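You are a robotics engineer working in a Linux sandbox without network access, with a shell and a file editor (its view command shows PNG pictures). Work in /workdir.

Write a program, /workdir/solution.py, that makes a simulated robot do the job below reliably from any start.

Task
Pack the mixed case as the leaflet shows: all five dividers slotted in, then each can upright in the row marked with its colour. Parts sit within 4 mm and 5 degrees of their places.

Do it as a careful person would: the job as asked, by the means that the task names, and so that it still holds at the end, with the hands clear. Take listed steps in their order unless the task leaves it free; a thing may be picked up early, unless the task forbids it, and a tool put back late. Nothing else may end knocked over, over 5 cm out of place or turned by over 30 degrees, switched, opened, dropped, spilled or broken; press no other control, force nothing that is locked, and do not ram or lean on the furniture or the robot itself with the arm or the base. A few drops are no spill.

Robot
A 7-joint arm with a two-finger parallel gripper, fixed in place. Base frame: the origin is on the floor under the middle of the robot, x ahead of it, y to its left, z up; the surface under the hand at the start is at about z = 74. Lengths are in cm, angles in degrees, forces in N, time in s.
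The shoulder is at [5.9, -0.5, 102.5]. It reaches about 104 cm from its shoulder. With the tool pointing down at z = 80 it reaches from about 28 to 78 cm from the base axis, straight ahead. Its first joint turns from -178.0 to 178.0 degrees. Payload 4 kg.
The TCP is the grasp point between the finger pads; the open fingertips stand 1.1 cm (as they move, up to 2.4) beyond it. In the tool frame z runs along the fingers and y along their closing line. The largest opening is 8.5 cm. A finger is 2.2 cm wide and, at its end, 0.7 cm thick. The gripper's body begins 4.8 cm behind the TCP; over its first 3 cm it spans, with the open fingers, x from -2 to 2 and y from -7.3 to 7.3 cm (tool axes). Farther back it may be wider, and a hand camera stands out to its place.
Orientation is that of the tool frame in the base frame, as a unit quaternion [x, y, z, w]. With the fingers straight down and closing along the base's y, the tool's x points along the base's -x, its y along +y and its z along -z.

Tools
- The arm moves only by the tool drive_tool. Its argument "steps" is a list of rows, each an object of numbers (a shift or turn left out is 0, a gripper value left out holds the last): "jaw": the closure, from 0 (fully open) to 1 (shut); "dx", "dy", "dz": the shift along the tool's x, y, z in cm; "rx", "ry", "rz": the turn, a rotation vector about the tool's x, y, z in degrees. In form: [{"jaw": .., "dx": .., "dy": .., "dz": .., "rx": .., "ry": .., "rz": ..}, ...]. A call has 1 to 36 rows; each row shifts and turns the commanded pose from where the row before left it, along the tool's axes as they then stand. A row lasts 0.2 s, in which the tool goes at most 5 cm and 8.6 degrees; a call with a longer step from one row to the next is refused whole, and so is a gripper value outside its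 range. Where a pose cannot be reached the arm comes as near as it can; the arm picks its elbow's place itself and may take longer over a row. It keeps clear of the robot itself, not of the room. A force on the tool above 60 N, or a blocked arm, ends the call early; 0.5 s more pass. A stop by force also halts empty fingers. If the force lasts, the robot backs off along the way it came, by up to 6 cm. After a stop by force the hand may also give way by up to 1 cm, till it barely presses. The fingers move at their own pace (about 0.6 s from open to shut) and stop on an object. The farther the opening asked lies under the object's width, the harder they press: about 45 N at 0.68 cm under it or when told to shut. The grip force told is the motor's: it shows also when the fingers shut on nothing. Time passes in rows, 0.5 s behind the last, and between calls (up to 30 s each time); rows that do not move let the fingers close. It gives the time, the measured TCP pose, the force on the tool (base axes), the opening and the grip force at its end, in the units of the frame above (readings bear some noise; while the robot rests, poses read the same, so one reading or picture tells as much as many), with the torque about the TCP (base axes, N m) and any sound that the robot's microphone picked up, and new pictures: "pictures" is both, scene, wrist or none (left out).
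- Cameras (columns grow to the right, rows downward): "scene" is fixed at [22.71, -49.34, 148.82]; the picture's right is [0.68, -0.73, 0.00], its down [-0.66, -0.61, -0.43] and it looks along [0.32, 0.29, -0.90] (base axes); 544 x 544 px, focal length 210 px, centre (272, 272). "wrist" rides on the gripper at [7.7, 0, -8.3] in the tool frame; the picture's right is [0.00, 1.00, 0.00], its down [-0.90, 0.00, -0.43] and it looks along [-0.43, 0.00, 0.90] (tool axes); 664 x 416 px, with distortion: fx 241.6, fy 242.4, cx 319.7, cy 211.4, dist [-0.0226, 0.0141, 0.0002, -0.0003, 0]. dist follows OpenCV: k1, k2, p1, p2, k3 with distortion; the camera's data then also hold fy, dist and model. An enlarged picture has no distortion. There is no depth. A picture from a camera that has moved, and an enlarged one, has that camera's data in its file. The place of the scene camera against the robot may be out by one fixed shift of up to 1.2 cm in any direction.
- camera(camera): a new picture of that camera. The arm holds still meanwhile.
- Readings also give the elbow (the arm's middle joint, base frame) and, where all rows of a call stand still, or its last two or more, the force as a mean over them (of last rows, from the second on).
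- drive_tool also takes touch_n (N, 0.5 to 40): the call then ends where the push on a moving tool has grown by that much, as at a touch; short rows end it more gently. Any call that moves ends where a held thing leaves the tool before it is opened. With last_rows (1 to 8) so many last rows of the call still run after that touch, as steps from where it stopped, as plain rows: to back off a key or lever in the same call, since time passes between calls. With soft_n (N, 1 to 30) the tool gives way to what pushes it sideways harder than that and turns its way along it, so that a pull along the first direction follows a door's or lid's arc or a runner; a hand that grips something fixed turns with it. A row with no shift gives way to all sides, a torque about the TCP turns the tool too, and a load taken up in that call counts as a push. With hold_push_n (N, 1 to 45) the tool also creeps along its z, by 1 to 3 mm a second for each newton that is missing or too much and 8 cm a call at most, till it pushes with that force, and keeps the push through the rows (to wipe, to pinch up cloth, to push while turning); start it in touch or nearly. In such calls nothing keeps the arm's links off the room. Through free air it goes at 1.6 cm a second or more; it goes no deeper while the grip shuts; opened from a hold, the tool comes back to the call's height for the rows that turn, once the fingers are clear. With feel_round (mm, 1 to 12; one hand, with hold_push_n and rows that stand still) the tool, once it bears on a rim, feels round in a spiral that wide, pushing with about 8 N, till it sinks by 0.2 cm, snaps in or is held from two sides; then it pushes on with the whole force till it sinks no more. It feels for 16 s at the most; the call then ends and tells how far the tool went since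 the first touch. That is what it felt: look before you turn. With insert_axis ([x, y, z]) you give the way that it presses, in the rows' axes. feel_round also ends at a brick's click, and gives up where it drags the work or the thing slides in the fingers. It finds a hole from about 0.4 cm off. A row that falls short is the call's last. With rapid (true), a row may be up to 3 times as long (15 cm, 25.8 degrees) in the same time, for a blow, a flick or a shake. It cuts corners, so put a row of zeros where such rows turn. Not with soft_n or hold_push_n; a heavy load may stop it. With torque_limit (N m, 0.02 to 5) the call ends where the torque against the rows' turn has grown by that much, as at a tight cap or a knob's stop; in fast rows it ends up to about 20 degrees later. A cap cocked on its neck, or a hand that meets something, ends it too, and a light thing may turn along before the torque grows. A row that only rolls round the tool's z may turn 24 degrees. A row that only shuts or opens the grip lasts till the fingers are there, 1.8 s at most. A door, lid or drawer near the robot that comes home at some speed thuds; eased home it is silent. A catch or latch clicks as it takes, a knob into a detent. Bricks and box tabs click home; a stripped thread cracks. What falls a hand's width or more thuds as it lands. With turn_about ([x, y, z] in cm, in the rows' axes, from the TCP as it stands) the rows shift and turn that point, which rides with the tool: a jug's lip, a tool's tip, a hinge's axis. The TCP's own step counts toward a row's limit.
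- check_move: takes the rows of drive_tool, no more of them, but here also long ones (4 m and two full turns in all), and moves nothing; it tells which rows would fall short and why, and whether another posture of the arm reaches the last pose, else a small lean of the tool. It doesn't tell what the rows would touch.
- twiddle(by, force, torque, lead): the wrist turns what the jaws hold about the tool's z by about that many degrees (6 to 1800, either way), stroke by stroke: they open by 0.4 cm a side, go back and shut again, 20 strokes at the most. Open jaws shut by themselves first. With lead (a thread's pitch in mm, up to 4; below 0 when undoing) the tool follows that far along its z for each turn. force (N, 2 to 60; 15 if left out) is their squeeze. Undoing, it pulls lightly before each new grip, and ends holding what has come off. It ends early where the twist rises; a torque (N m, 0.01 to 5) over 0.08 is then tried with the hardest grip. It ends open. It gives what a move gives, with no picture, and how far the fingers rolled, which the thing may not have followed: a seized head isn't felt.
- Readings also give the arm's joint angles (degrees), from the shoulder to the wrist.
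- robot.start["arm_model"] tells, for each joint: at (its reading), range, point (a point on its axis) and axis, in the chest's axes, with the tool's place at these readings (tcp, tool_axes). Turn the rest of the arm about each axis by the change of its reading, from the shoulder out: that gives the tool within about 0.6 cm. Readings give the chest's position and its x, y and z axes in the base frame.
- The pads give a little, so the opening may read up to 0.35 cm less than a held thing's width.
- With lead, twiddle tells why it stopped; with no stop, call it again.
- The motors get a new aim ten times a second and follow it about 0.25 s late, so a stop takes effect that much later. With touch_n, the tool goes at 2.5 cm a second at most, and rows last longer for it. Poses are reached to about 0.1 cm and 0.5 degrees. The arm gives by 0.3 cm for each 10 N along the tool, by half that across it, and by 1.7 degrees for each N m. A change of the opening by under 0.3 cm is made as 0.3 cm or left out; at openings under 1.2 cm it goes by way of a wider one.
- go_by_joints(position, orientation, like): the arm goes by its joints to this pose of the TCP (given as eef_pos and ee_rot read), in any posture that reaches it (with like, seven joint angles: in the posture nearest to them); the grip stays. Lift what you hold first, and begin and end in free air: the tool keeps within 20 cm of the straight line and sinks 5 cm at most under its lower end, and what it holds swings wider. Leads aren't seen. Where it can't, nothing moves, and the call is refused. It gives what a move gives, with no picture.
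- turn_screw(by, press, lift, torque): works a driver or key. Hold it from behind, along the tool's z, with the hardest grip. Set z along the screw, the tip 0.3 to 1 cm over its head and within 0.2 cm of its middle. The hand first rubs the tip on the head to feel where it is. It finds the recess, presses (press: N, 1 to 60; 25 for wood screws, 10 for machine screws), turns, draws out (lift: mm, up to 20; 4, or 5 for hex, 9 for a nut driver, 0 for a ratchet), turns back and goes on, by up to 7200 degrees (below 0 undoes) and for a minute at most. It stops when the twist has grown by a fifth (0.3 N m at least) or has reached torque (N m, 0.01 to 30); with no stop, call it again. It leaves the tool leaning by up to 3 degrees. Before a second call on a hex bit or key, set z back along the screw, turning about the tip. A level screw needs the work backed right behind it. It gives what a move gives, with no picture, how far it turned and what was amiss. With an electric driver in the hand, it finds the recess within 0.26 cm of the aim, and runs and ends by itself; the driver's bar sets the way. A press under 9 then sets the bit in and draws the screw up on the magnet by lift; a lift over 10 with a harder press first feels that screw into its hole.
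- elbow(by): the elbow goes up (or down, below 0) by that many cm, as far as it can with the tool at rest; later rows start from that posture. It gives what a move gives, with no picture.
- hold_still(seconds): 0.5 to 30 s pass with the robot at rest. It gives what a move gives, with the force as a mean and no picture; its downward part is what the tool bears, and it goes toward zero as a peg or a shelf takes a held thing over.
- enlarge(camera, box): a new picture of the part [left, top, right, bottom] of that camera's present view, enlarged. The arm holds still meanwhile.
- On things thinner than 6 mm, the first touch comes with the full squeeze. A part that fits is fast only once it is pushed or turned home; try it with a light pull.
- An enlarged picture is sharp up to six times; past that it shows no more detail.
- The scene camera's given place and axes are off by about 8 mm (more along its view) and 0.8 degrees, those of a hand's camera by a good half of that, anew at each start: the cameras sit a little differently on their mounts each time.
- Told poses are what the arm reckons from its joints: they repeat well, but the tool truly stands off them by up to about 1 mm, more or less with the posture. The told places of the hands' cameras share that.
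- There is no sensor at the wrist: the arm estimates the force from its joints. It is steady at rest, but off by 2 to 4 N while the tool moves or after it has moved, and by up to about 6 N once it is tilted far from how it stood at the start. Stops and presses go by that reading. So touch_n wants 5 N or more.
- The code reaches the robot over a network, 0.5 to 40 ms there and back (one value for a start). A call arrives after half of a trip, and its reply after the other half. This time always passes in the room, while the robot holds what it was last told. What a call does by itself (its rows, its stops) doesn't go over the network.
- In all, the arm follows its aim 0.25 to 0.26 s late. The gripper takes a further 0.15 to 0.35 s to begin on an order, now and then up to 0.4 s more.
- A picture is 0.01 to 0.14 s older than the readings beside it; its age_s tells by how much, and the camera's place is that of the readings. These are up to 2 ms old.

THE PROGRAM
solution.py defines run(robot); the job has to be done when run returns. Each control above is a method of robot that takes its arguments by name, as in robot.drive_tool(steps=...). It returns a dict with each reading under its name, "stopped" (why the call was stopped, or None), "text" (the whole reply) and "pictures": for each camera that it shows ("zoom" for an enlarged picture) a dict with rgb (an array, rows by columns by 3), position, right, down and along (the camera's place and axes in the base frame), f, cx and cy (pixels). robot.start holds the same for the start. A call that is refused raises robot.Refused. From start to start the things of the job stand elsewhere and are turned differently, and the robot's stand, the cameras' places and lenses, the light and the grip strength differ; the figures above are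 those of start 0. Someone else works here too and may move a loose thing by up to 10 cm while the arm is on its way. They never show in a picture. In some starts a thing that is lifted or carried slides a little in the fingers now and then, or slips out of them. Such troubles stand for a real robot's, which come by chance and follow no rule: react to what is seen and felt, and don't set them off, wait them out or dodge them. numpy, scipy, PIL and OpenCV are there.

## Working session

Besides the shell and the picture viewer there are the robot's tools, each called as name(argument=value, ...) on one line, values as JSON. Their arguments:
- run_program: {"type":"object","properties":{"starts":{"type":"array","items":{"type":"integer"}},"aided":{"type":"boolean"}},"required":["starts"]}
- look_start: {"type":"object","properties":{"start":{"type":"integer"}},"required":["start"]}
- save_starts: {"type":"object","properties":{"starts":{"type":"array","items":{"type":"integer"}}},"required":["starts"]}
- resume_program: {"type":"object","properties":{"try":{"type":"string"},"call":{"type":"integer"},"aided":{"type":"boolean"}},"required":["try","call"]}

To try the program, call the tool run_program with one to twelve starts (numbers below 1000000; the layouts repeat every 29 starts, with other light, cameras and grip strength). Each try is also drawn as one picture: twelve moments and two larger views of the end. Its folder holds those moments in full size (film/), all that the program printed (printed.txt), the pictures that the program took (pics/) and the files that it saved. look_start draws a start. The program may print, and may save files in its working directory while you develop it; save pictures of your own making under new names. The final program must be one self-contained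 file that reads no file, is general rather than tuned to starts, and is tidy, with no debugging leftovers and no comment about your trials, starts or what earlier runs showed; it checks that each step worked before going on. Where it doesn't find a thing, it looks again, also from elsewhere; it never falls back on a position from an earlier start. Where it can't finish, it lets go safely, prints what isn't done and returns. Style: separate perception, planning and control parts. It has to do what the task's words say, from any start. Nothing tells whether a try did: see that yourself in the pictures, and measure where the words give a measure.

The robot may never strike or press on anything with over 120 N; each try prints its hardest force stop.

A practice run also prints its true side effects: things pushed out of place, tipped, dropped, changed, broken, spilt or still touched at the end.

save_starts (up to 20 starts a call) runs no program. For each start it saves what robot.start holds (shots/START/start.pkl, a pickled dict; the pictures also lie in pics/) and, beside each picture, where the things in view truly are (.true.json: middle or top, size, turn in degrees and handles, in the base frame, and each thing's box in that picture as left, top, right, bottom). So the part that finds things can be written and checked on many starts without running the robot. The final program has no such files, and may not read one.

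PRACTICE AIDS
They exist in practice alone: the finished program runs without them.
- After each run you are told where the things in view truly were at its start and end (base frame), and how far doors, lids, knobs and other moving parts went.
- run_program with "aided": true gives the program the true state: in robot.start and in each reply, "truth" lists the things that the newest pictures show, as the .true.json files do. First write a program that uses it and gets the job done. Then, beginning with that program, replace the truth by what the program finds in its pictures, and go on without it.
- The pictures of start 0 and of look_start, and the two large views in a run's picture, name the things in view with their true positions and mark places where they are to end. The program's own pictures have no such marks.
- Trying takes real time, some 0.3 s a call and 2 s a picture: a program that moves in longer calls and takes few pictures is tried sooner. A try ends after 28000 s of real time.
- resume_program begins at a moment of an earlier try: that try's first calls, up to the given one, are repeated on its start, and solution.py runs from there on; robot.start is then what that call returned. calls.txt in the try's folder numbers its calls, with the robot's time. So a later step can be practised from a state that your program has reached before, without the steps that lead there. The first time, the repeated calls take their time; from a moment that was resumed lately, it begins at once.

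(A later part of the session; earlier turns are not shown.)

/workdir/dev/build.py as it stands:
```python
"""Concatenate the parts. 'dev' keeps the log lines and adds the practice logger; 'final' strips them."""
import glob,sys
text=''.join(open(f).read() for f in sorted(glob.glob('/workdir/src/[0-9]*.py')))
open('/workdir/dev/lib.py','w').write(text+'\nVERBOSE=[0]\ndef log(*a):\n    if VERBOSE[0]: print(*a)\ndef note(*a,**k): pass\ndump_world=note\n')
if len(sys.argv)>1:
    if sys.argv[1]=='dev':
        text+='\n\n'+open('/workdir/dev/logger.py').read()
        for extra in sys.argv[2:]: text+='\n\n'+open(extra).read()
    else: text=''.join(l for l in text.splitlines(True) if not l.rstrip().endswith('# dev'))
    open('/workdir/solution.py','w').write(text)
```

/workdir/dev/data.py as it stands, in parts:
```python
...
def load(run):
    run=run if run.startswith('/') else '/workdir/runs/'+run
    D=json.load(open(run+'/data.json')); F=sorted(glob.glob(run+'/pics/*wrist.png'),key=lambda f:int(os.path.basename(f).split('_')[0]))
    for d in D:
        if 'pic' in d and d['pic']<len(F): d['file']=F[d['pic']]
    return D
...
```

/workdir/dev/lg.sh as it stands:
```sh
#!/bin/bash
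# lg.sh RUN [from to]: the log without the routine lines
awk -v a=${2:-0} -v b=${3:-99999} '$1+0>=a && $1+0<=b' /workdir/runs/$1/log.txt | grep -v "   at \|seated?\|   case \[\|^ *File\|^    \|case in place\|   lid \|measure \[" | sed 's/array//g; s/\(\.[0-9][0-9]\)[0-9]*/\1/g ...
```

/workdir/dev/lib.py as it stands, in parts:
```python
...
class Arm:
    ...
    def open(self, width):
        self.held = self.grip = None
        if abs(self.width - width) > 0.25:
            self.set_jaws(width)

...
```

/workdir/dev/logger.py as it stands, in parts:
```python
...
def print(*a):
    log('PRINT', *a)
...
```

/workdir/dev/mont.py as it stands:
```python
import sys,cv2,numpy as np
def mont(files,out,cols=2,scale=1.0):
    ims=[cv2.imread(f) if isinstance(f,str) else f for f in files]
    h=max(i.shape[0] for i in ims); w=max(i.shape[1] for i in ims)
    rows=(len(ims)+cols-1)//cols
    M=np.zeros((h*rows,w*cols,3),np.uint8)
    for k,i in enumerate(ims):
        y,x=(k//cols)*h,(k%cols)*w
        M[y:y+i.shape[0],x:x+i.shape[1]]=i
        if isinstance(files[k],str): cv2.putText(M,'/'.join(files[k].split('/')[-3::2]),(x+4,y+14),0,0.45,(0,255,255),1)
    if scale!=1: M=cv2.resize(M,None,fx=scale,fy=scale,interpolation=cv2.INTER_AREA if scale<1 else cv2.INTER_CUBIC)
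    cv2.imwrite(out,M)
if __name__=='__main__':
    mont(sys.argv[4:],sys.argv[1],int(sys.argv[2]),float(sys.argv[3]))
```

```bash
cd /workdir && cat src/40_job.py | grep -v "# dev$"
```

```text
# =============================================================================
# The job
# =============================================================================

TABLE_NEAR = 22.0
SWEEP = (-80, -57, -34, -11, 12, 35, 58)
MAX_STEPS, MAX_TROUBLES, MAX_SEARCHES = 90, 24, 3
MAX_TRIES = {Can: 24, Divider: 40}


class Scout:
    """Takes the camera to viewpoints and keeps the world up to date with what it shows."""

    def __init__(self, arm, world):
        self.arm, self.world = arm, world
        self.doubts, self.examined, self.alarms, self.searches = [], [], set(), collections.Counter()

    def views_from(self, poses):
        arm, views = self.arm, []
        arm.open(MAX_OPENING)
        for pose in filter(None, poses):
            arm.untwist()
            if arm.drive(plan_transit(self.world, arm.pose, above_things(self.world, pose)), 4.5):
                raise Trouble("the arm was stopped on its way to a viewpoint")
            views.append(arm.look())
        return views

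    def opposite_views(self, target, height, yaw, offset=(0, 0, 0)):
        """Two views of a point, half a turn apart, so that errors of the camera's mount cancel."""
        stances = [(yaw, np.array(offset)), (yaw + 180, -np.array(offset))]
        stances.sort(key=lambda stance: abs(wrap(stance[0] - swing_and_yaw(self.arm.pose)[1])))
        return self.views_from([viewpoint(target + height * UP + shift, target, angle) for angle, shift in stances])

    def views_round(self, target, angle, out):
        """Slanting views of a point from four sides, one of them at an angle."""
        angles = sorted(wrap(angle - azimuth(target) + np.arange(0, 360, 90))) + np.array(azimuth(target))
        return self.views_from([viewpoint(np.r_[(target + out * heading(angle))[:2], max(target[2] + 24, 108)],
                                          target, angle) for angle in angles])

    def sweep(self, radius):
        """Views of the whole table."""
        poses = [within_reach(tool_down(SHOULDER + radius * heading(angle) + 17.5 * UP, angle + 90, 10))
                 for angle in SWEEP]
        self.arm.jump(poses[0])
        return self.views_from(poses)

    def view_case(self, stances):
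        """Views of the case from above, for pairs of a turn from the arm's plane and a tilt."""
        middle, poses = self.world.case.p, []
        for change, tilt in stances:
            yaw = azimuth(middle) + change
            axes = tool_down(middle, yaw, tilt).R
            eye = middle + 116 * UP + (5 - tilt / 4.5) * heading(yaw)
            poses.append(within_reach(Pose(eye - axes @ CAMERA_IN_TOOL, axes)))
        return self.views_from(poses)

    # ---- Finding everything ----

    def survey(self):
        """Find everything anew."""
        world, first, views = self.world, self.world.case is None, []
        for radius in (50, 38, 60):
            views += self.sweep(radius)
            if self.find_case(views):
                break
        else:
            raise Trouble("the case is not to be seen")
        close = self.view_case([(120, 10), (50, 0), (0, 25), (-60, 0), (-120, 20)])
        views += close
        world.case = fit_case(views, world.case, world.packed(Can), calibrate=first)[0]
        if first:
            balance_white(close, world.case)
        world.leaflet = world.leaflet or search_leaflet(views, Area((55, -40), (95, 40), 0.5))
        self.take_stock(views, close)
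        self.find_missing(views)

    def find_case(self, views):
        world = self.world
        if world.case:
            pose, share, fixed = fit_case(views, world.case, world.packed(Can))
            if not fixed or share < 0.55:
                pose = find_case(views, Area.around(world.case.p, 15, 0.5), world.case.yaw + np.arange(-60, 61, 2),
                                 world.packed(Can))
        else:
            pose = find_case(views, Area((22, -45), (78, 45), 0.5), np.arange(0, 180, 2), calibrate=True)
        world.case = pose or world.case
        return pose is not None

    def take_stock(self, views, close):
        """Note the cans and dividers that stand, and the places that have been filled."""
        world = self.world
        packed = [world.case.place(can.pose.p) for can in world.packed(Can)]
        lids = [(lid, paint) for lid, paint in find_lids(views, Area((18, -88), (98, 72), 0.2), world.case)
                if all(gap(lid, other) > 3 for other in packed)]
        world.loose = name_cans(lids, [part.colour for part in world.unpacked() if isinstance(part, Can)])
        for place in world.places:
            if not place.done and isinstance(place.part, Divider):
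                place.done = is_seated(close, place.thing(world.case))
        if not all(place.done for place in world.places[:len(DIVIDER_PLACES)]):
            for divider in find_standing_dividers(views, Area((20, -60), (80, 55), 0.2), np.arange(0, 180, 2)):
                wanted = [part.name for part in world.unpacked(world.loose)]
                racked = any(rack.holds(divider.middle) for rack in world.racks) or in_rack(views, divider)
                if divider.name in wanted and not over_case(world.case, divider.middle, 1.0):
                    if racked or not world.racks:
                        world.loose.append(divider)
        world.loose = [thing for thing in world.loose if all(gap(thing.middle, doubt) > 1.5 for doubt in self.doubts)]
        self.doubts = []
        self.sort_out()

    def sort_out(self):
        """Count loose cans that stand in a cell of their colour as packed, and note the racks and the table."""
        world = self.world
        for place, can in itertools.product(world.places, list(world.loose)):
            if isinstance(can, Can) and can.standing and can.name == place.part.name and not place.done:
                if gap(can.pose.p, place.thing(world.case).pose.p) < 0.7:
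                    place.done = True
                    world.loose.remove(can)
        world.note_racks()
        world.note_table()

    def find_missing(self, views):
        """Search for the parts that neither stand nor are packed, if need be from elsewhere too."""
        world = self.world
        for radius in (None, 62):
            missing = [part for part in world.unpacked(world.loose) if self.searches[part.name] < MAX_SEARCHES]
            if missing and radius:
                views = views + self.sweep(radius)
            for part in missing:
                found = Search(views, part, world.solids()).anywhere(Area((24, -88), (95, 66), 1.5))
                for _, guess in [entry for entry in found if entry[0] > 0.04][:3]:
                    if self.examine(guess):
                        break
                else:
                    self.searches[part.name] += bool(radius)

    def examine(self, thing):
        """Measure a loose thing's pose from close by; gives it, or None if it is not there."""
        world = self.world
        world.loose = [other for other in world.loose if other is not thing] + [thing]
        if isinstance(thing, Can):
            views = self.views_round(thing.middle, angle_of(thing.pose.R[:, 2]), 25)
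        else:
            views = self.views_round(thing.middle, angle_of(thing.pose.R[:, 1] + 0.5 * thing.pose.R[:, 0]), 18)
        world.loose.remove(thing)
        if len(views) < 2:
            return None
        score, found = Search(views, thing, world.solids()).near(thing.middle, thing.pose)
        found = settled(right_way_up(views, found), world.case, world.racks)
        if score < least_match(found):
            found = isinstance(found, Divider) and as_racked(views, found)
        if not found or found.middle[0] < TABLE_NEAR:
            return None
        world.loose.append(found)
        self.examined.append(found)
        self.sort_out()
        return found

    def read_labels(self):
        """Look at the long walls from outside and lay out the cells by the colours marked there."""
        world, views = self.world, []
        for shift, out, side in itertools.product((0, -10, 10), (16, 24), (-1, 1)):
            wall = world.case.place([0, side * CASE_HALF[1], RIM])
            eye = world.case.place([shift, side * (CASE_HALF[1] + out), 108])
            views += self.views_from([viewpoint(eye, wall, azimuth(eye))])
            labels = read_labels(views, world.case, world.loose) if views else None
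            if labels:
                return world.add_cells(labels)
        raise Trouble("the marks on the case are not to be made out")

    # ---- Checks on the way ----

    def alarm(self, message):
        """Ask for a new survey, unless one has just been made for the same reason."""
        if message not in self.alarms:
            self.alarms.add(message)
            raise Trouble(message)

    def check_scene(self, view):
        """Make sure that the standing cans which the view should show are still in their places."""
        loose = self.world.loose
        for can in loose:
            if isinstance(can, Can) and can.standing and lid_in_view(view, can.pose.p):
                in_sight = view.sees_past(can.pose.p + circle(2.7, 8), [other for other in loose if other is not can])
                if in_sight.all() and centre_lid(view, can.pose.p)[1] < LID_CONTRAST:
                    self.alarm(f"a {can.name} is no longer where it was")

    def check_case(self):
        """Make sure that the case has not moved."""
        world = self.world
        if not case_in_place(self.arm.look(), world.case, world.packed(), world.loose):
            self.alarm("the case is no longer where it was")

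    def doubt(self, thing):
        self.doubts.append(thing.middle)
        raise Trouble(f"the {thing.name} is not where it was seen")

    def measure_can(self, can):
        view = self.arm.look()
        lid, contrast = centre_lid(view, can.pose.p)
        if contrast < LID_CONTRAST:
            self.doubt(can)
        can.pose = Pose(lid, can.pose.R)
        self.check_scene(view)

    def measure_divider(self, divider):
        """Measure a standing divider closely, and with it its rack."""
        edge = divider.top_edge
        views = self.opposite_views(edge.p, 27, azimuth(edge.p) + 90)
        found = measure_divider(views, edge, 0.25) if views else None
        if not found or found.kind != divider.kind:
            self.doubt(divider)
        self.world.loose[self.world.loose.index(divider)] = found
        self.world.note_racks()
        self.check_scene(views[0])
        return found

    def measure_rack(self, rack):
        """Measure where the slots of a rack lie; gives how far it has moved."""
        before, top = rack.pose, TABLE + RACK_HEIGHT
        views = self.opposite_views(rack.pose.at_height(top).p, 30, azimuth(rack.pose.p) + 90)
        lines = [trace_line(views, (slot @ Pose(shift * Y)).at_height(top), RACK_LENGTH / 2 - 1, slot_evidence)
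                 for slot in rack.slots for shift in (0, -1, 1) if views]
        line, share = max(lines, key=lambda entry: entry[1], default=(None, 0))
        if share > 0.7:
            rack.follow(line)
        return rack.pose @ before.inverse()

    def confirm(self, place):
        """Look from above whether a part sits in its place, and measure the case again."""
        world = self.world
        middle = world.case.at_height(RIM).p
        if isinstance(place.part, Divider):
            yaw = azimuth(middle) + 90
            views = self.opposite_views(middle, 32, yaw, 7 * heading(yaw + wrap(world.case.yaw + 45 - yaw, 90)))
        else:
            yaw = azimuth(middle) + wrap(world.case.yaw + 90 - azimuth(middle), 180)
            views = self.views_from([viewpoint(middle + 35 * UP - 2 * heading(yaw), middle - 2 * heading(yaw), yaw)])
        pose, share, fixed = fit_case(views, world.case, world.packed(Can), world.loose) if views else (None, 0, False)
        if share < 0.5 or not fixed:
            raise Trouble("the case is no longer where it was")
        world.case = pose
        if isinstance(place.part, Divider):
            place.done = is_seated(views, place.thing(pose))
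        else:
            for cell in world.places[len(DIVIDER_PLACES):]:
                expected = cell.thing(pose).pose.p
                if cell is place or (cell.done and lid_in_view(views[0], expected)):
                    lid, contrast = centre_lid(views[0], expected)
                    cell.done = contrast > LID_CONTRAST and gap(lid, expected) < 0.55
                    if not cell.done:
                        raise Trouble(f"a {cell.part.name} does not sit in its place")
        if not place.done:
            raise Trouble(f"the {place.part.name} does not sit in its place")
        self.alarms.clear()


class Packer:
    """Fills the places of the case one after the other."""

    def __init__(self, robot):
        self.arm, self.world = Arm(robot), World()
        self.scout = Scout(self.arm, self.world)
        self.tries, self.origin = collections.Counter(), None

    def work(self):
        """Take steps until none is left; after any trouble free the hand and look at everything again."""
        troubles, surveyed = 0, False
        for _ in range(MAX_STEPS):
            try:
                self.free_hand()
                if not surveyed:
                    self.scout.survey()
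                    surveyed = True
                if not self.step():
                    if self.world.unpacked():
                        self.scout.alarm("no part that is left can be moved")
                    return
            except Exception as trouble:
                print(f"Looking again: {trouble}.")
                troubles, surveyed = troubles + 1, False
                if troubles >= MAX_TROUBLES:
                    return

    def finish(self):
        """Leave the hand empty and clear, and say what is not done."""
        arm = self.arm
        for _ in range(3):
            with contextlib.suppress(Trouble, arm.robot.Refused):
                self.free_hand()
                arm.rise(110)
                break
        left = [part.name for part in self.world.unpacked()]
        print(f"Not packed: {', '.join(left)}." if left else "The case is packed.")

    def step(self):
        """Right a fallen part or else fill the next place; tells whether there was something to do."""
        world = self.world
        if any(self.right(thing) for thing in world.strays() if self.may_try(thing)):
            return True
        for place in world.places:
            if not place.done:
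                if self.may_try(place.part) and self.fill(place):
                    return True
                if isinstance(place.part, Divider):
                    return False
        if len(world.places) == len(DIVIDER_PLACES):
            self.scout.read_labels()
            return True
        return False

    def may_try(self, part):
        return self.tries[part.name] < MAX_TRIES[type(part)]

    def fill(self, place):
        """Bring a part into a place, or to a spot for a better grip; tells whether one could be moved."""
        world = self.world
        things = [thing for thing in world.loose if thing.name == place.part.name and thing.standing]
        if isinstance(place.part, Divider):
            things = map(self.scout.measure_divider, sorted(things, key=lambda thing: gap(thing.middle, world.case.p)))
        else:
            things.sort(key=lambda thing: -gap(thing.middle, SHOULDER))
        for thing in things:
            move = Planner(world, thing).packing(place)
            if move:
                self.pack(move, place)
                return True
        for can in things:
            move = Planner(world, can).regripping(place)
            if move:
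                self.shift(move)
                return True
        return False

    def right(self, thing):
        """Take a fallen or misplaced part a step towards standing ready; tells whether anything was done."""
        if not Planner(self.world, thing).recovery():
            return False
        self.tries[thing.name] += 1
        found = thing if thing in self.scout.examined else self.scout.examine(thing)
        if not found:
            raise Trouble(f"the {thing.name} is not where it was seen")
        move = found in self.world.strays() and Planner(self.world, found).recovery()
        if move:
            if move.target.rack:
                move.pose = self.scout.measure_rack(move.target.rack) @ move.pose
            {"carry": self.shift, "tip": self.tip, "push": self.push}[move.way](move)
        return True

    # ---- Handling ----

    def pack(self, move, place):
        """Carry a part to the case, put it in and see that it sits."""
        arm = self.arm
        if not self.pick(move):
            return
        self.carry(move.pose)
        self.scout.check_case()
        above, goal = arm.pose, move.pose @ arm.grip.pose
        if isinstance(move.thing, Divider):
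            arm.move([goal.at_height(above.p[2])])
            arm.feel(jiggle(goal, move.pose), 0.3)
            seated = arm.pose.p[2] < goal.p[2] + 6.5 and self.lower(goal) < DIVIDER_HEIGHT / 2 - 0.5
        else:
            arm.settle(goal.at_height(above.p[2]))
            seated = self.lower(goal) < MAX_SLIDE
        if not seated:
            arm.move([arm.pose.at_height(above.p[2])], step=1.2)
            raise Trouble(f"the {move.thing.name} does not go in")
        self.release()
        self.scout.confirm(place)

    def shift(self, move):
        """Carry a part to a pose in which it waits for a new grip."""
        if self.pick(move):
            self.set_down(move.pose, move.target.rack is not None)

    def tip(self, move):
        """Tip a divider that stands on end down into its slot."""
        arm, divider = self.arm, move.thing.at(move.pose)
        self.grasp(move)
        arm.move([tool for _, tool in tipping(divider, move.target.rack, arm.grip, move.swivel)], step=1.0)
        self.lower(arm.pose)
        self.release()
        self.world.loose.append(divider)

    def push(self, move):
        """Slide a fallen divider along with the fingertips."""
        arm, start, shift = self.arm, move.grip.on(move.thing), move.pose.p - move.thing.pose.p
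        self.approach(move)
        if arm.feel([start, start.shifted(-1.2 * UP)]) > 2.0:
            self.retreat()
            self.scout.doubt(move.thing)
        arm.move([arm.pose.shifted(0.3 * UP)])
        arm.feel([arm.pose.shifted(shift * (1 + (PUSH_RUN_UP - 1.2) / norm(shift)))])
        arm.move([arm.pose.shifted(0.5 * UP - shift / norm(shift))])
        self.retreat()
        self.world.loose[self.world.loose.index(move.thing)] = move.thing.at(move.pose)

    def pick(self, move):
        """Take a thing and lift it clear; tells whether it still sits well enough in the fingers to go on."""
        arm = self.arm
        self.grasp(move)
        self.origin = arm.carried().pose if move.thing.standing else None
        arm.drive([lifted(self.world, arm.carried(), arm.grip)], 1.2)
        return arm.grip.width == move.grip.width or not move.thing.standing

    def approach(self, move):
        """Bring the fingers, opened for the move, to just short of where they meet its thing."""
        arm, thing, grip = self.arm, move.thing, move.grip
        self.tries[thing.name] += 1
        self.world.attempts.append(grip.on(thing))
        self.scout.examined.clear()
        arm.open(grip.opening)
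        arm.untwist()
        arm.move(plan_transit(self.world, arm.pose, within_reach(backed_off(grip.on(thing), STAND_OFF))))
        arm.lift_elbow()
        if isinstance(thing, Can) and thing.standing:
            self.scout.measure_can(thing)
        arm.move([within_reach(backed_off(grip.on(thing), 6.0))])

    def grasp(self, move):
        """Bring the fingers round a thing and shut them on it."""
        arm, thing, grip = self.arm, move.thing, move.grip
        self.approach(move)
        goal = grip.on(thing)
        if grip.grazing:
            advance = fingertip(grip.width) - fingertip(grip.opening)
            arrived = arm.feel([backed_off(goal, -advance - 1.0)]) < 1.7
            arm.move([backed_off(arm.pose, advance - 0.3)])
        else:
            arrived = arm.feel([goal]) < 0.5
        if not (arrived and arm.take(thing, grip)):
            arm.open(grip.opening)
            arm.move([within_reach(backed_off(goal, STAND_OFF))], step=1.5)
            self.scout.doubt(thing)
        self.world.loose.remove(thing)

    def carry(self, pose):
        arm, world = self.arm, self.world
        path = plan_carry(world, Relief(world.solids(), CARRY_MARGIN), arm.carried(), arm.grip, pose, slack=-1.5)
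        if not path:
            raise Trouble(f"there is no way for the {arm.held.name}")
        arm.move(path, step=2.4)

    def lower(self, goal):
        """Lower the tool towards a pose until its load bears; gives how high above that pose it stays."""
        self.arm.feel([goal.shifted(-1.2 * UP)])
        return self.arm.pose.p[2] - goal.p[2]

    def find_slot(self, pose):
        """Feel to both sides for a slot with a corner of the held divider; gives the tool's goal in that slot."""
        arm, heights = self.arm, []
        tipped = corner_first(arm.held.at(pose)) @ arm.grip.pose
        arm.move([tipped.at_height(arm.pose.p[2])])
        for shift in (0, *np.outer(np.r_[1:7, 0.5:6], (0.13, -0.13)).ravel(), 0):
            aside = shift * pose.R[:, 1]
            above = [arm.pose.shifted(0.6 * UP), tipped.shifted(aside).at_height(arm.pose.p[2] + 0.6)] * bool(heights)
            arm.feel(above + [tipped.shifted(aside - 0.6 * UP)])
            heights.append(arm.pose.p[2] - tipped.p[2])
            if heights[-1] < max(0.6, np.median(heights) - 1.0):
                break
        goal = (pose @ arm.grip.pose).shifted(arm.pose.p - tipped.p)
        arm.feel([arm.pose.shifted(0.4 * UP), goal.shifted(0.4 * UP)], 0.3)
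        return goal.shifted(-heights[-1] * UP)

    def set_down(self, pose, in_slot):
        """Carry the held thing to a pose, lower it until it bears and let go."""
        arm, thing = self.arm, self.arm.held.at(pose)
        self.carry(pose)
        goal = self.find_slot(pose) if in_slot else pose @ arm.grip.pose
        if self.lower(goal) > MAX_SLIDE:
            raise Trouble(f"something is in the way of the {thing.name}")
        self.release()
        self.world.loose.append(thing)

    def release(self):
        self.arm.open(self.arm.grip.release)
        self.retreat()

    def retreat(self):
        arm = self.arm
        arm.move([backed_off(arm.pose, 5.0)], step=1.5)
        arm.move([within_reach(backed_off(arm.pose, STAND_OFF - 5.0))])

    def free_hand(self):
        """Put what is held back where it stood, or failing that straight down."""
        arm, origin, self.origin = self.arm, self.origin, None
        if arm.held and origin:
            self.set_down(origin, isinstance(arm.held, Divider))
        elif arm.held:
            self.lower(arm.pose.shifted((TABLE - arm.pose.place(arm.load)[:, 2].min()) * UP))
            self.release()


def run(robot):
    packer = Packer(robot)
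    packer.work()
    packer.finish()
```

```bash
cd /workdir/dev && W=200 ./lg.sh 027_start134 20 215 | head -90
```

```text
 26 survey [49.5 -2.02] 90.06 [-0.17 0.01 1.04 0.36 -0.31 0.04] [88.38 2.28 86.86] [0, 0, 0, 0, 0] strays [] missing []
 26 FILL long divider [ 0. -3.6]
 30 pick carry long divider [51.85 17.55 78.3 ] grip [0. 0. 2.94] 0.3 2.0 False 0.0 tool (([ 0., -0., 0.]), 0.19) -> [53.1 -2.02 77.9 ] [0. 0. 1.] (([ 0., -0., 0.]), 90.06)
 36 grip 0.28
 39 alarm 0.0
 39 PRINT Looking again: the long divider slipped out of the fingers.
 66 search long divider [(np.float64(0.67), ([52.7 , 5.27, 81.81])), (np.float64(0.11), ([56.18, 15.93, 80.34])), (np.float64(0.04), ([39.85, 34.61, 92.13])), (np.float64(0.01), ([66.07, 48.89, 79.52]
 74 ends [0.43, 0.04]
 74 examine long divider 0.9 [52.53 5.26 82.06] yaw 0 tilt 90 4
 74 survey [49.48 -2.01] 90.09 [-0.17 0.01 1.04 0.36 -0.31 0.04] [88.38 2.28 86.86] [0, 0, 0, 0, 0] strays [('long divider', ([52.53, 5.26, 82.06]))] missing []
 74 RIGHT long divider [52.53 5.26 82.06]
 79 rack 1.0 [0. 0.01 0. ] -0.02
 79 pick carry long divider [52.53 5.26 82.06] grip [-3.52 0.11 0. ] 7.0 8.5 False 1.54 tool (([-0.04, 35. , 0. ]), 0.05) -> [51.91 17.61 88.95] [1. 0. 0.] (([55. , 0.21, -0. ]), 90.21)
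 83 grip 7.01
 87 PROBE 0 1.74 -0.05
 88 PROBE 0.13 1.74 0.22
 89 PROBE -0.13 1.74 -0.21
 90 PROBE 0.26 1.73 0.35
 91 PROBE -0.26 1.75 -0.31
 92 PROBE 0.39 1.7 0.38
 93 PROBE -0.39 1.7 -0.45
 94 PROBE 0.52 1.7 0.59
 95 PROBE -0.52 1.68 -0.58
 96 PROBE 0.65 1.68 0.64
 97 PROBE -0.65 1.69 -0.62
 98 PROBE 0.78 1.68 0.82
 99 PROBE -0.78 1.67 -0.83
100 PROBE 0.06 1.65 0.12
101 PROBE -0.06 1.64 -0.12
102 PROBE 0.2 1.65 0.18
103 PROBE -0.2 1.66 -0.17
104 PROBE 0.32 1.65 0.34
105 PROBE -0.32 -0.37 -0.36
107 SEAT -0.22
110 RIGHT long divider [51.91 17.61 88.95]
120 ends [0.06, 0.15]
120 examine long divider 0.3 [51.96 17.73 88.85] yaw -90 tilt 90 4
124 rack 0.69 [0. 0. 0.] 0.0
124 pick tip long divider [51.96 17.73 88.85] grip [-12.67 0. 1.91] 0.3 3.0 False 0.0 tool (([ -6.87, -14.99, 0. ]), 0.49) -> [51.91 17.6 78.3 ] [0. 0. 1.] (([ 0.44, -105. , 0. ]), 0.24)
129 grip 0.31
132 PRINT Looking again: the arm did not arrive (stopped in row 2: the force on the tool passed its limit at 60 N (the readings are from after the stop); the commanded pose is now the measured one).
133 SEAT -1.18
134 SOUND ['heard: thud']
163 search long divider [(np.float64(0.3), ([49.32, 17.66, 77.92])), (np.float64(0.18), ([58.21, 19.16, 77.94])), (np.float64(0.09), ([55.85, 28.21, 83.35])), (np.float64(0.09), ([38.91, 27.3 , 81.79]
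171 ends [0.12, 0.41]
171 examine long divider 0.57 [49.28 17.6 78.14] yaw -180 tilt 2 4
171 survey [49.5 -2.01] 90.05 [-0.17 0.01 1.04 0.36 -0.31 0.04] [88.38 2.28 86.86] [0, 0, 0, 0, 0] strays [('long divider', ([49.28, 17.6 , 78.14]))] missing []
171 RIGHT long divider [49.28 17.6 78.14]
171 FILL long divider [ 0. -3.6]
176 pick carry long divider [64.7 21.28 78.3 ] grip [-4. 0. 2.94] 0.3 2.0 False 1.2 tool (([ 0., -0., 0.]), 1.20) -> [53.1 -2.01 77.9 ] [0. 0. 1.] (([ 0., -0., 0.]), 90.04)
181 grip 0.28
188 SEAT -0.01
196 RIGHT long divider [49.28 17.6 78.14]
204 ends [0.46, 0.11]
204 examine long divider 0.63 [49.13 17.67 78.3 ] yaw -179 tilt 0 4
204 FILL long divider [0. 3.6]
208 PRINT Looking again: the long divider is not where it was seen.
```

```bash
cd /workdir/dev && W=230 ./lg.sh 027_start134 208 400 | head -50; awk '$1+0>=104 && $1+0<=136' ../runs/027_start134/log.txt | sed 's/array//g; s/\(\.[0-9][0-9]\)[0-9]*/\1/g; s/  */ /g' | cut -c1-200; ls ../runs/027_start134 | head -30; sed -n 125,136p ../runs/027_start134/calls.txt | cut -c1-250
```

```text
208 PRINT Looking again: the long divider is not where it was seen.
234 search long divider [(np.float64(0.13), ([49.16, 15.84, 80.15])), (np.float64(0.12), ([58.24, 19.08, 76.52])), (np.float64(0.07), ([60.99, 27.33, 83.47])), (np.float64(0.06), ([34.08, 29.66, 78.82])), (np.float64(0.02), ([ 56.
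242 ends [0.21, 0.18]
242 examine long divider 0.21 [49.04 18.42 80.4 ] yaw -176 tilt 6 4
251 ends [0.17, 0.18]
251 examine long divider 0.21 [57.79 18.91 77.25] yaw -179 tilt 70 4
260 ends [0.26, 0.26]
260 examine long divider 0.13 [60.13 26.56 86.69] yaw 90 tilt 130 4
276 search long divider [(np.float64(0.12), ([57.84, 18.78, 77.05])), (np.float64(0.11), ([49.57, 17. , 78.01])), (np.float64(0.06), ([62.35, 27.67, 83.11])), (np.float64(0.05), ([33.67, 31.03, 79.47])), (np.float64(0.01), ([ 29.7
285 ends [0.17, 0.15]
285 examine long divider 0.21 [58.03 18.68 78.13] yaw -177 tilt 107 4
293 ends [0.17, 0.33]
293 examine long divider 0.2 [49.24 17.31 79.24] yaw -2 tilt 16 4
301 ends [0.22, 0.29]
301 examine long divider 0.13 [60.29 26.47 87.39] yaw 87 tilt 56 4
301 survey [49.51 -1.97] 90.14 [-0.17 0.01 1.04 0.36 -0.31 0.04] [88.38 2.28 86.86] [1, 0, 0, 0, 0] strays [] missing ['long divider']
301 FILL long divider [0. 3.6]
301 PRINT Looking again: no part that is left can be moved.
327 search long divider [(np.float64(0.13), ([49.27, 16.04, 79.79])), (np.float64(0.07), ([35.18, 30.98, 80.22])), (np.float64(0.03), ([ 55.49, -22.4 , 80.21])), (np.float64(0.02), ([ 41.54, -23.98, 81.32])), (np.float64(0.01), ([
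335 ends [0.33, 0.22]
335 examine long divider 0.22 [49.16 17.23 79.21] yaw -2 tilt 14 4
343 ends [0.07, 0.12]
343 examine long divider 0.1 [33.15 30.54 78.93] yaw -68 tilt 115 4
359 search long divider [(np.float64(0.11), ([58.05, 19.08, 76.49])), (np.float64(0.1), ([49.13, 15.49, 79.33])), (np.float64(0.06), ([43.22, 28.29, 82.13])), (np.float64(0.06), ([61.48, 27.71, 83.19])), (np.float64(0.02), ([ 40.9
367 ends [0.13, 0.14]
367 examine long divider 0.19 [58.01 18.99 78.53] yaw -179 tilt 113 4
375 ends [0.12, 0.25]
375 examine long divider 0.2 [49.12 18.16 80.54] yaw 0 tilt 155 4
383 ends [0.13, 0.22]
383 examine long divider 0.14 [40.94 29.29 85.26] yaw -102 tilt 70 4
383 survey [49.5 -1.95] 90.13 [-0.17 0.01 1.04 0.36 -0.31 0.04] [88.38 2.28 86.86] [1, 0, 0, 0, 0] strays [] missing ['long divider']
383 FILL long divider [0. 3.6]
384 PRINT Not packed: short divider, short divider, short divider, orange can, orange can, orange can, blue can, blue can, blue can, red can, red can, red can, black can, black can, black can, long divider.
384 END 799.8 cpu 163 pics 148
104 at [50.02 17.21 87.6 ] err [-0.03 -0.02 2.25] 0.3 w 7.01 stopped in row 6: the force on the tool changed by as much a
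104 PROBE 0.32 1.65 0.34
105 at [50.05 17.91 85.58] err [-0. 0.03 0.23] 0.4 w 7.01 
105 PROBE -0.32 -0.37 -0.36
106 at [51.84 17.92 85.28] err [-0.07 0. -0.26] 0.4 w 7.01 
107 at [51.9 17.93 85.3 ] err [-0.01 0.01 0.98] 0.2 w 7.01 stopped in row 2: the force on the tool changed by as much a
107 SEAT -0.22
109 at [51.91 13.82 88.13] err [-0.01 -0.02 -0.04] 0.2 w 8.0 
110 at [51.88 10.52 90.44] err [-0.04 -0.02 0.02] 0.0 w 8.0 
110 RIGHT long divider [51.91 17.61 88.95]
113 at [ 52.03 9.58 107.6 ] err [0.09 0. 0.01] 0.3 w 8.49 
115 at [ 56.59 16.93 106.52] err [-0.15 0.02 0. ] 0.6 w 8.49 
117 at [ 52.02 25.62 107.56] err [ 0.14 -0.02 -0.03] 0.5 w 8.49 
119 at [ 43.38 15.15 107.21] err [-0. -0.05 0.01] 0.3 w 8.49 
120 ends [0.06, 0.15]
120 examine long divider 0.3 [51.96 17.73 88.85] yaw -90 tilt 90 4
121 at [ 53.75 14.97 106.14] err [-0. 0.06 0.04] 0.4 w 8.49 
123 at [50.08 23.66 96.24] err [ 0.02 -0.03 -0.09] 0.1 w 8.49 
124 rack 0.69 [0. 0. 0.] 0.0
124 pick tip long divider [51.96 17.73 88.85] grip [-12.67 0. 1.91] 0.3 3.0 False 0.0 tool (([ -6.87, -14.99, 0. ]), 0.49) -> [51.91 17.6 78.3 ] [0. 0. 1.] (([ 0.44, -105. , 0. ]), 0.24)
126 at [ 51.54 20.29 109.99] err [-0.01 -0.02 -0.07] 0.4 w 3.01 
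127 at [ 52.29 20. 107.2 ] err [-0.03 0.04 0.02] 0.4 w 3.01 
128 at [ 53.86 19.3 101.51] err [-0.01 0.05 0.08] 0.5 w 3.01 
129 grip 0.31
130 at [36.04 17.37 93.31] err [-3.72 -0.18 11.87] 28.2 w 0.28 
131 at [38.82 17.75 82.96] err [-0.94 0.2 1.52] 2.5 w 0.31 
132 at [39.49 17.75 82.44] err [-0.27 0.2 1. ] 1.1 w 0.28 stopped in row 2: the force on the tool passed its limit at 
132 PRINT Looking again: the arm did not arrive (stopped in row 2: the force on the tool passed its limit at 60 N (the readings are from after the stop); the commanded pose is now the measured one).
133 at [39.31 17.61 99.6 ] err [-0.18 -0.14 0.02] 0.4 w 0.28 
133 SEAT -1.18
134 SOUND ['heard: thud']
135 at [ 38.88 17.55 104.55] err [-0.05 -0.02 -0.04] 0.0 w 2.01 
136 at [ 38.6 17.55 108.55] err [0.02 0.03 0.01] 0.1 w 2.01 
calls.txt
data.json
film
film.png
log.txt
pics
printed.txt
solution.py
125 241.5 s drive_tool
126 244.6 s drive_tool
127 245.3 s drive_tool
128 248.4 s drive_tool
129 249.5 s drive_tool
130 257.4 s drive_tool
131 260.5 s drive_tool
132 261.5 s drive_tool
133 269.0 s drive_tool
134 270.1 s drive_tool
135 271.4 s drive_tool
136 272.2 s drive_tool
```

View /workdir/runs/027_start134/film.png

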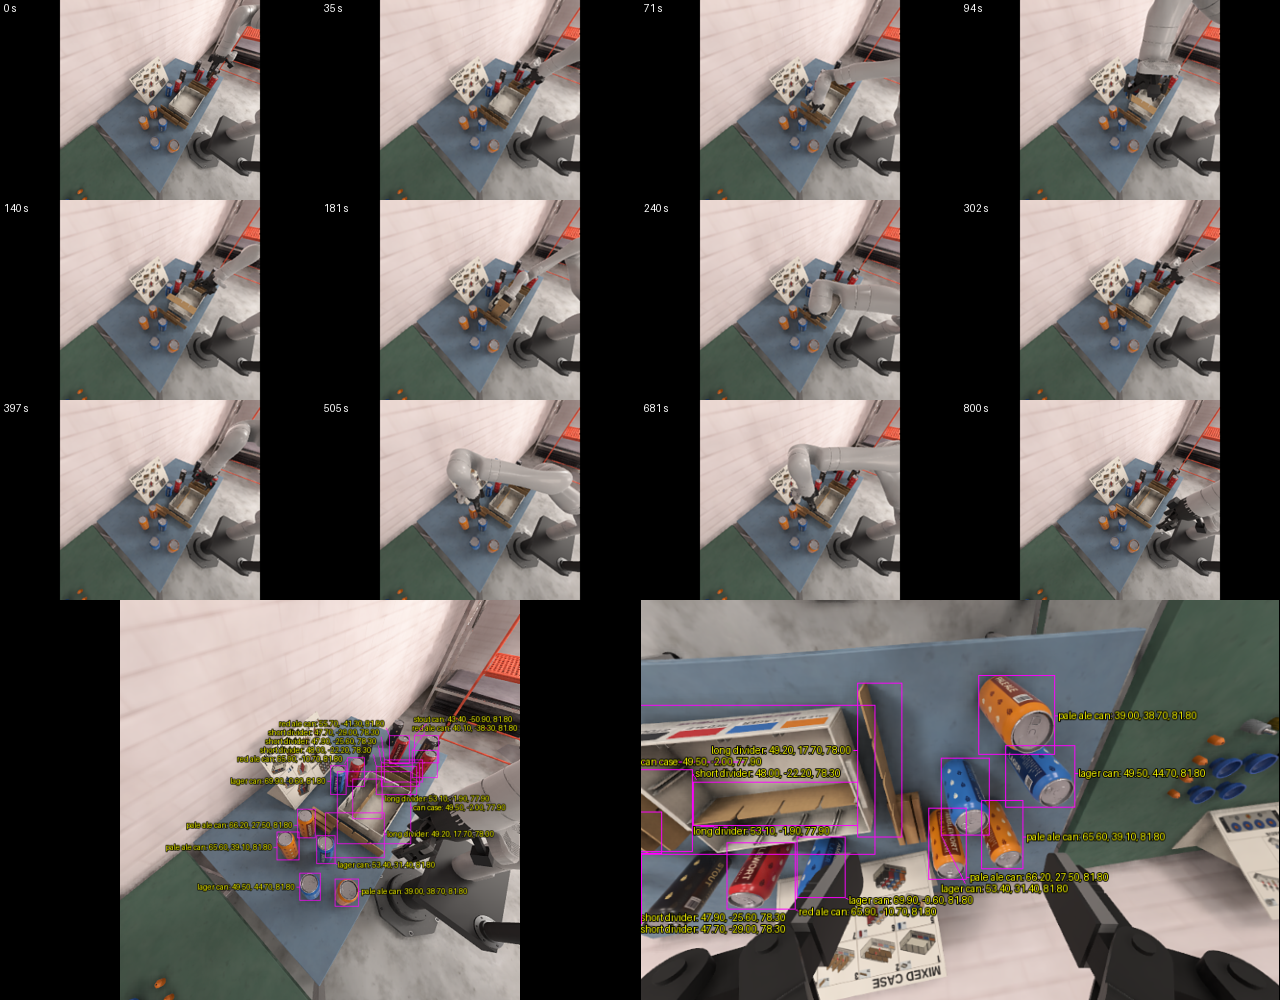

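```bash
cd /workdir/dev && cat data.py | head -60; python3 - <<'EOF'
import json
d=json.load(open('/workdir/runs/027_start134/data.json'))
print(type(d), len(d)); 
x=d[0] if isinstance(d,list) else d
print(str(x)[:600])
EOF
```

```text
import sys,glob,json,pickle,os,cv2,numpy as np,subprocess,time,warnings
subprocess.run([sys.executable,'/workdir/dev/build.py'])
sys.path.insert(0,'/workdir/dev')
from lib import *
from mont import mont
np.set_printoptions(suppress=True,precision=2,linewidth=200)
RUNS=[f'/workdir/runs/008_start{s}' for s in (1,5,8,11,14,16)]+['/workdir/runs/009_start3']+[f'/workdir/runs/010_start{s}' for s in (2,4,6,7,9,10,12,13)]
def picture(f):
    c=json.load(open(f[:-4]+'.json')); c['rgb']=cv2.imread(f)[...,::-1].copy(); return c
def shots(run):
    D=json.load(open(run+'/data.json')); F=sorted(glob.glob(run+'/pics/*wrist.png'))[1:]
    if '008' in run: D=[dict(d,eef_pos=d['eef'],ee_rot=d['rot']) for d in D if 'eef' in d]
    else: D=[dict(d,tag=d['tag'][4:]) for d in D if d['tag'].startswith('pic:')]
    assert len(D)==len(F),(run,len(D),len(F))
    for d,f in zip(D,F): d['file']=f
    return D
def view(d,cam,held=None):
    v=View(picture(d['file']),cam,Pose(d['eef_pos'],Rotation.from_quat(d['ee_rot']).as_matrix()),d['width'],held); v.d=d; return v
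def truth(d,name): return [t for t in d['truth'] if name in t['name']]
def bgr(im): return np.clip(np.nan_to_num(im),0,255).astype(np.uint8)[...,::-1].copy()
def dots(im,v,P,col=(0,255,0)):
    for q in v.project(np.asarray(P)): cv2.circle(im,(int(q[0]*16),int(q[1]*16)),16,col,-1,cv2.LINE_AA,4)
    return im
def cam_of(run):
    c=Camera(); c.mount,c.gains,case=pickle.load(open(run+'/cal.pkl','rb')); return c,level(*case)
def load(run):
    run=run if run.startswith('/') else '/workdir/runs/'+run
    D=json.load(open(run+'/data.json')); F=sorted(glob.glob(run+'/pics/*wrist.png'),key=lambda f:int(os.path.basename(f).split('_')[0]))
    for d in D:
        if 'pic' in d and d['pic']<len(F): d['file']=F[d['pic']]
    return D
def pic_at(D,n): return [d for d in D if d['n']==n and 'file' in d][0]
def tool_of(d): return Pose(d['eef_pos'],Rotation.from_quat(d['ee_rot']).as_matrix())
def pose_of(j): return Pose(j['p'],j['R'])
import re
def cam_new(run):
    """Camera of a run of the real program, from its log."""
    run=run if run.startswith('/') else '/workdir/runs/'+run
    D=load(run); l=[l for l in open(run+'/log.txt') if ' survey ' in l][0]
    m=re.match(r'\s*(\d+) survey \[(.*?)\] (\S+) \[(.*?)\]',l); cam=Camera(); cam.mount=np.array(m[4].split(),float)
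    case=level(*map(float,m[2].split()),0,float(m[3])); n=int(m[1])
    balance_white([view(d,cam) for d in D if 'file' in d and d['n']<=n][-5:],case)
    return D,cam,case
def thing_of(name,p):
    a,b=name.split(); return Can(a,pose_of(p)) if b=='can' else Divider(a,pose_of(p))
def load_world(d):
    w=World(); w.case=pose_of(d['case']); cam=Camera(); cam.mount=np.array(d['mount']); cam.gains=np.array(d['gains'],np.float32)
    if d['leaflet']: w.leaflet=Box(pose_of(d['leaflet']),[*LEAFLET_HALF+0.5,1.0],COLOURS+['card'])
    w.racks=[Rack(pose_of(p),n) for p,n in d['racks']]; w.loose=[thing_of(*t) for t in d['loose']]; w.footprints=np.array(d['footprints'])
    w.places=[]
    for name,p,done in d['places']: w.places.append(Place(thing_of(name,p))); w.places[-1].done=done
    return w,cam
<class 'list'> 416
{'n': 0, 'call': 'start', 'by': ['run', '<module>', '_run_code', '_run_module_as_main'], 'stopped': None, 't': 0.0, 'eef_pos': [44.86, -14.93, 106.05], 'ee_rot': [-0.001, 1.0, 0.0, 0.001], 'width': 8.53, 'force': [0.0, 0.0, 0.0], 'ft_torque': [0.0, 0.0, 0.0], 'gripper_force': 0.0, 'joint angles': [11.5, 17.3, 44.7, 87.6, -12.2, 80.1, -145.9], 'pic': 0, 'truth': [{'name': 'can case', 'centre': [49.5, -2.0, 77.9], 'size': [31.2, 22.0, 7.8], 'yaw': -90.0, 'tilt': 0, 'foot_top_z': [74.0, 81.8]}, {'name': 'long divider', 'centre': [51.9, 20.9, 78.3], 'size': [28.3, 0.3, 7.0], 'yaw': 0.0, 'tilt': 0,
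```

```bash
cd /workdir && cat src/30_control.py | grep -v "# dev$"; grep -n "^def \|^class \|^    def " src/20_planning.py
```

```text
# =============================================================================
# Control
# =============================================================================

class Trouble(Exception):
    """A step did not go as planned, so the table needs a new look."""


def between(a, b, fraction):
    change = Rotation.from_matrix(a.R.T @ b.R).as_rotvec(degrees=True)
    return Pose(a.p + fraction * (b.p - a.p), a.R @ turn(fraction * change))


def waypoints(path, step):
    """Evenly spaced poses along a path of tool poses, a step's length apart at the most."""
    shares = [max(norm(b.p - a.p) / step, angle_between(a, b) / 7.0, 1e-6) for a, b in zip(path, path[1:])]
    run = np.r_[0, np.cumsum(shares)]
    marks = np.linspace(0, run[-1], math.ceil(run[-1]) + 1)[1:]
    legs = np.minimum(np.searchsorted(run, marks), len(shares)) - 1
    return [between(path[k], path[k + 1], (mark - run[k]) / shares[k]) for k, mark in zip(legs, marks)]


def row(a, b):
    """The row that takes the tool from one pose to another."""
    change = a.inverse() @ b
    values = np.r_[change.p, Rotation.from_matrix(change.R).as_rotvec(degrees=True)]
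    return dict(zip(("dx", "dy", "dz", "rx", "ry", "rz"), values.tolist()))


class Arm:
    """Moves the arm, keeps its latest readings and watches what it holds."""

    def __init__(self, robot):
        self.robot, self.camera = robot, Camera()
        self.held = self.grip = None
        self.read(robot.start)

    @property
    def load(self):
        """The outline of what the fingers hold, in the tool frame."""
        return self.grip.pose.local(self.held.outline) if self.held else np.zeros((0, 3))

    def carried(self):
        """The held thing where it now is."""
        return self.held.at(self.pose @ self.grip.pose.inverse())

    def read(self, reply):
        self.pose = Pose(reply["eef_pos"], Rotation.from_quat(reply["ee_rot"]).as_matrix())
        self.width, self.joints, self.elbow = reply["width"], reply["joint angles"], np.array(reply["elbow"])
        return reply["stopped"]

    def look(self):
        picture = self.robot.camera(camera="wrist")["pictures"]["wrist"]
        return View(picture, self.camera, self.pose, self.width, self.pose.place(self.load))

    def drive(self, poses, step, **options):
        """Follow the poses and give the reason if the robot stopped on the way."""
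        for _ in range(12):
            path = waypoints([self.pose, *poses], step)
            rows = [row(a, b) for a, b in zip([self.pose] + path, path[:36])]
            stopped = self.read(self.robot.drive_tool(steps=rows, **options))
            slid = "left the tool" in (stopped or "")
            if self.held:
                self.check_hold(slid)
            if slid:
                poses = path[np.argmin([norm(pose.p - self.pose.p) + angle_between(pose, self.pose) for pose in path]):]
            elif stopped or len(path) <= 36:
                return stopped
            else:
                poses = path[36:]
        return "the way was not followed to its end"

    def check_hold(self, slid):
        """Notice if the held thing is gone, or if a can has slid so far that it hangs by its neck."""
        thing, grip = self.held, self.grip
        if slid:
            self.read(self.robot.hold_still(seconds=0.5))
        if self.width < 0.5 * grip.width or self.width < grip.squeeze + 0.08:
            self.held = self.grip = None
            raise Trouble(f"the {thing.name} slipped out of the fingers")
        if isinstance(thing, Can) and self.width < grip.width - 0.4:
            neck = fingertip(self.width) - NECK_HEIGHT / 2
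            self.grip = dataclasses.replace(grip, pose=grip.pose.at_height(neck), width=self.width, slide=HEADROOM)

    def near(self, pose, distance, angle):
        return norm(self.pose.p - pose.p) < distance and angle_between(self.pose, pose) < angle

    def move(self, poses, step=4.0):
        """Follow poses through free air."""
        stopped = self.drive(poses, step)
        if not stopped and not self.near(poses[-1], 0.4, 1.5):
            stopped = self.drive(poses[-1:], step)
        if not self.near(poses[-1], 1.0, 3.0):
            raise Trouble(f"the arm did not arrive ({stopped or 'out of reach'})")

    def settle(self, pose):
        """Trim the tool's pose as finely as the arm allows."""
        for _ in range(2):
            if not self.near(pose, 0.08, 0.3):
                self.move([pose])

    def feel(self, poses, step=0.5):
        """Follow poses slowly until something is touched; gives how far short of the last the tool stopped."""
        self.drive(poses, step, touch_n=8.0)
        return norm(self.pose.p - poses[-1].p)

    def rise(self, height):
        return self.drive([within_reach(self.pose.at_height(max(self.pose.p[2], height)))], 4.5)

    def jump(self, pose):
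        """Rise and go by the joints to a pose in free air, with the elbow up and the wrist far from its limits."""
        self.rise(112)
        plane = azimuth(wrist_of(pose))
        posture = [plane, 30, 0, 50, 0, 100, swing_and_yaw(pose)[1] - plane]
        with contextlib.suppress(self.robot.Refused):
            self.read(self.robot.go_by_joints(position=pose.p.tolist(), like=[float(q) for q in posture],
                                              orientation=Rotation.from_matrix(pose.R).as_quat().tolist()))

    def lift_elbow(self):
        """Bring the elbow back up if it has drifted aside."""
        if abs((self.elbow - SHOULDER) @ heading(azimuth(wrist_of(self.pose)) + 90)) > 14:
            with contextlib.suppress(self.robot.Refused):
                self.read(self.robot.elbow(by=30))

    def untwist(self):
        """Take a new posture if the wrist or the shoulder has turned over."""
        plane = azimuth(wrist_of(self.pose))
        if self.joints[5] < 0 or abs(self.joints[0] - plane) > 85:
            self.jump(tool_down(SHOULDER + 48 * heading(plane) + 12 * UP, plane))
        self.lift_elbow()

    def set_jaws(self, width):
        self.read(self.robot.drive_tool(steps=[{"jaw": 1 - width / MAX_OPENING}]))

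    def open(self, width):
        self.held = self.grip = None
        if abs(self.width - width) > 0.25:
            self.set_jaws(width)

    def take(self, thing, grip):
        """Shut the fingers and tell whether they stopped on the thing's width."""
        self.set_jaws(grip.squeeze)
        if abs(self.width - grip.width) > min(0.4, 0.7 * grip.width) or self.width < grip.squeeze + 0.08:
            return False
        error = grip.on(thing).inverse() @ self.pose
        between_pads = Pose(error.p * [1, 0, 1], turn(Rotation.from_matrix(error.R).as_rotvec(degrees=True) * Y))
        pose = grip.pose if grip.grazing else grip.pose @ between_pads
        self.held, self.grip = thing, dataclasses.replace(grip, pose=pose)
        return True
10:class Place:
13:    def __init__(self, part):
16:    def thing(self, case):
20:class World:
23:    def __init__(self):
31:    def add_cells(self, labels):
38:    def packed(self, kind=object):
42:    def unpacked(self, known=()):
51:    def strays(self):
55:    def note_racks(self):
67:    def case_solids(self):
76:    def solids(self, without=None):
81:    def note_table(self):
88:    def table_margin(self, points):
93:    def table_area(self, step):
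99:def wrist_of(pose):
103:def swing_and_yaw(pose):
111:def blend(a, b, fractions):
119:def reachable(pose, slack=0.0):
133:def within_reach(pose):
140:def viewpoint(eye, target, yaw):
155:def box_points(*spans):
162:def hand_points(width):
174:class Obstacles:
177:    def __init__(self, solids):
182:    def room(self, points):
192:class Relief:
195:    def __init__(self, solids, margin):
209:    def cells(self, points):
213:    def lowest(self, places, offsets):
227:def plan_transit(world, start, goal):
237:def above_things(world, pose):
244:def outermost(points, count):
254:def lifted(world, thing, grip):
264:def drop_risk(world, places, drops):
269:def safest_route(world, relief, offsets, bottom, start, goal):
292:def plan_carry(world, relief, thing, grip, target, slack=0.0):
323:def ease_heights(heights, steps, first, last):
339:def corner_first(divider):
348:def tipping(divider, rack, grip, swivel):
366:def jiggle(goal, divider):
380:class Grip:
392:    def taken(self, thing):
395:    def on(self, thing):
399:def backed_off(pose, distance):
403:def fits_hand(thing, pose):
409:def can_grips(can):
424:def face_pose(offset, height, yaw, tilt):
428:def top_grips():
436:def face_grips(divider):
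453:def corner_grips(divider):
462:def edge_grips(divider):
477:def grips_for(thing):
488:class Target:
496:    def poses(self, grip):
503:class Move:
513:def crowding(obstacles, pose, widths, least):
528:def choose_target(obstacles, tool, grip, targets):
545:class Planner:
548:    def __init__(self, world, thing):
555:    def picks(self, thing, grips=grips_for):
567:    def is_free(self, target):
573:    def move(self, thing, picks, targets):
584:    def first_of(self, thing, picks, targets, goes_on):
593:    def packing(self, place, thing=None):
603:    def regripping(self, place):
608:    def righting(self, thing=None, stages=None):
624:    def tipping_down(self, divider):
642:    def pushing(self):
660:    def pusher(self, edge, shift):
677:    def recovery(self):
681:    def free_spots(self, radius):
694:    def standing_spots(self):
697:    def lying_spots(self):
702:    def slots(self, on_end):
713:    def in_the_way(self, pose):
717:    def rests_on_case(self):
```

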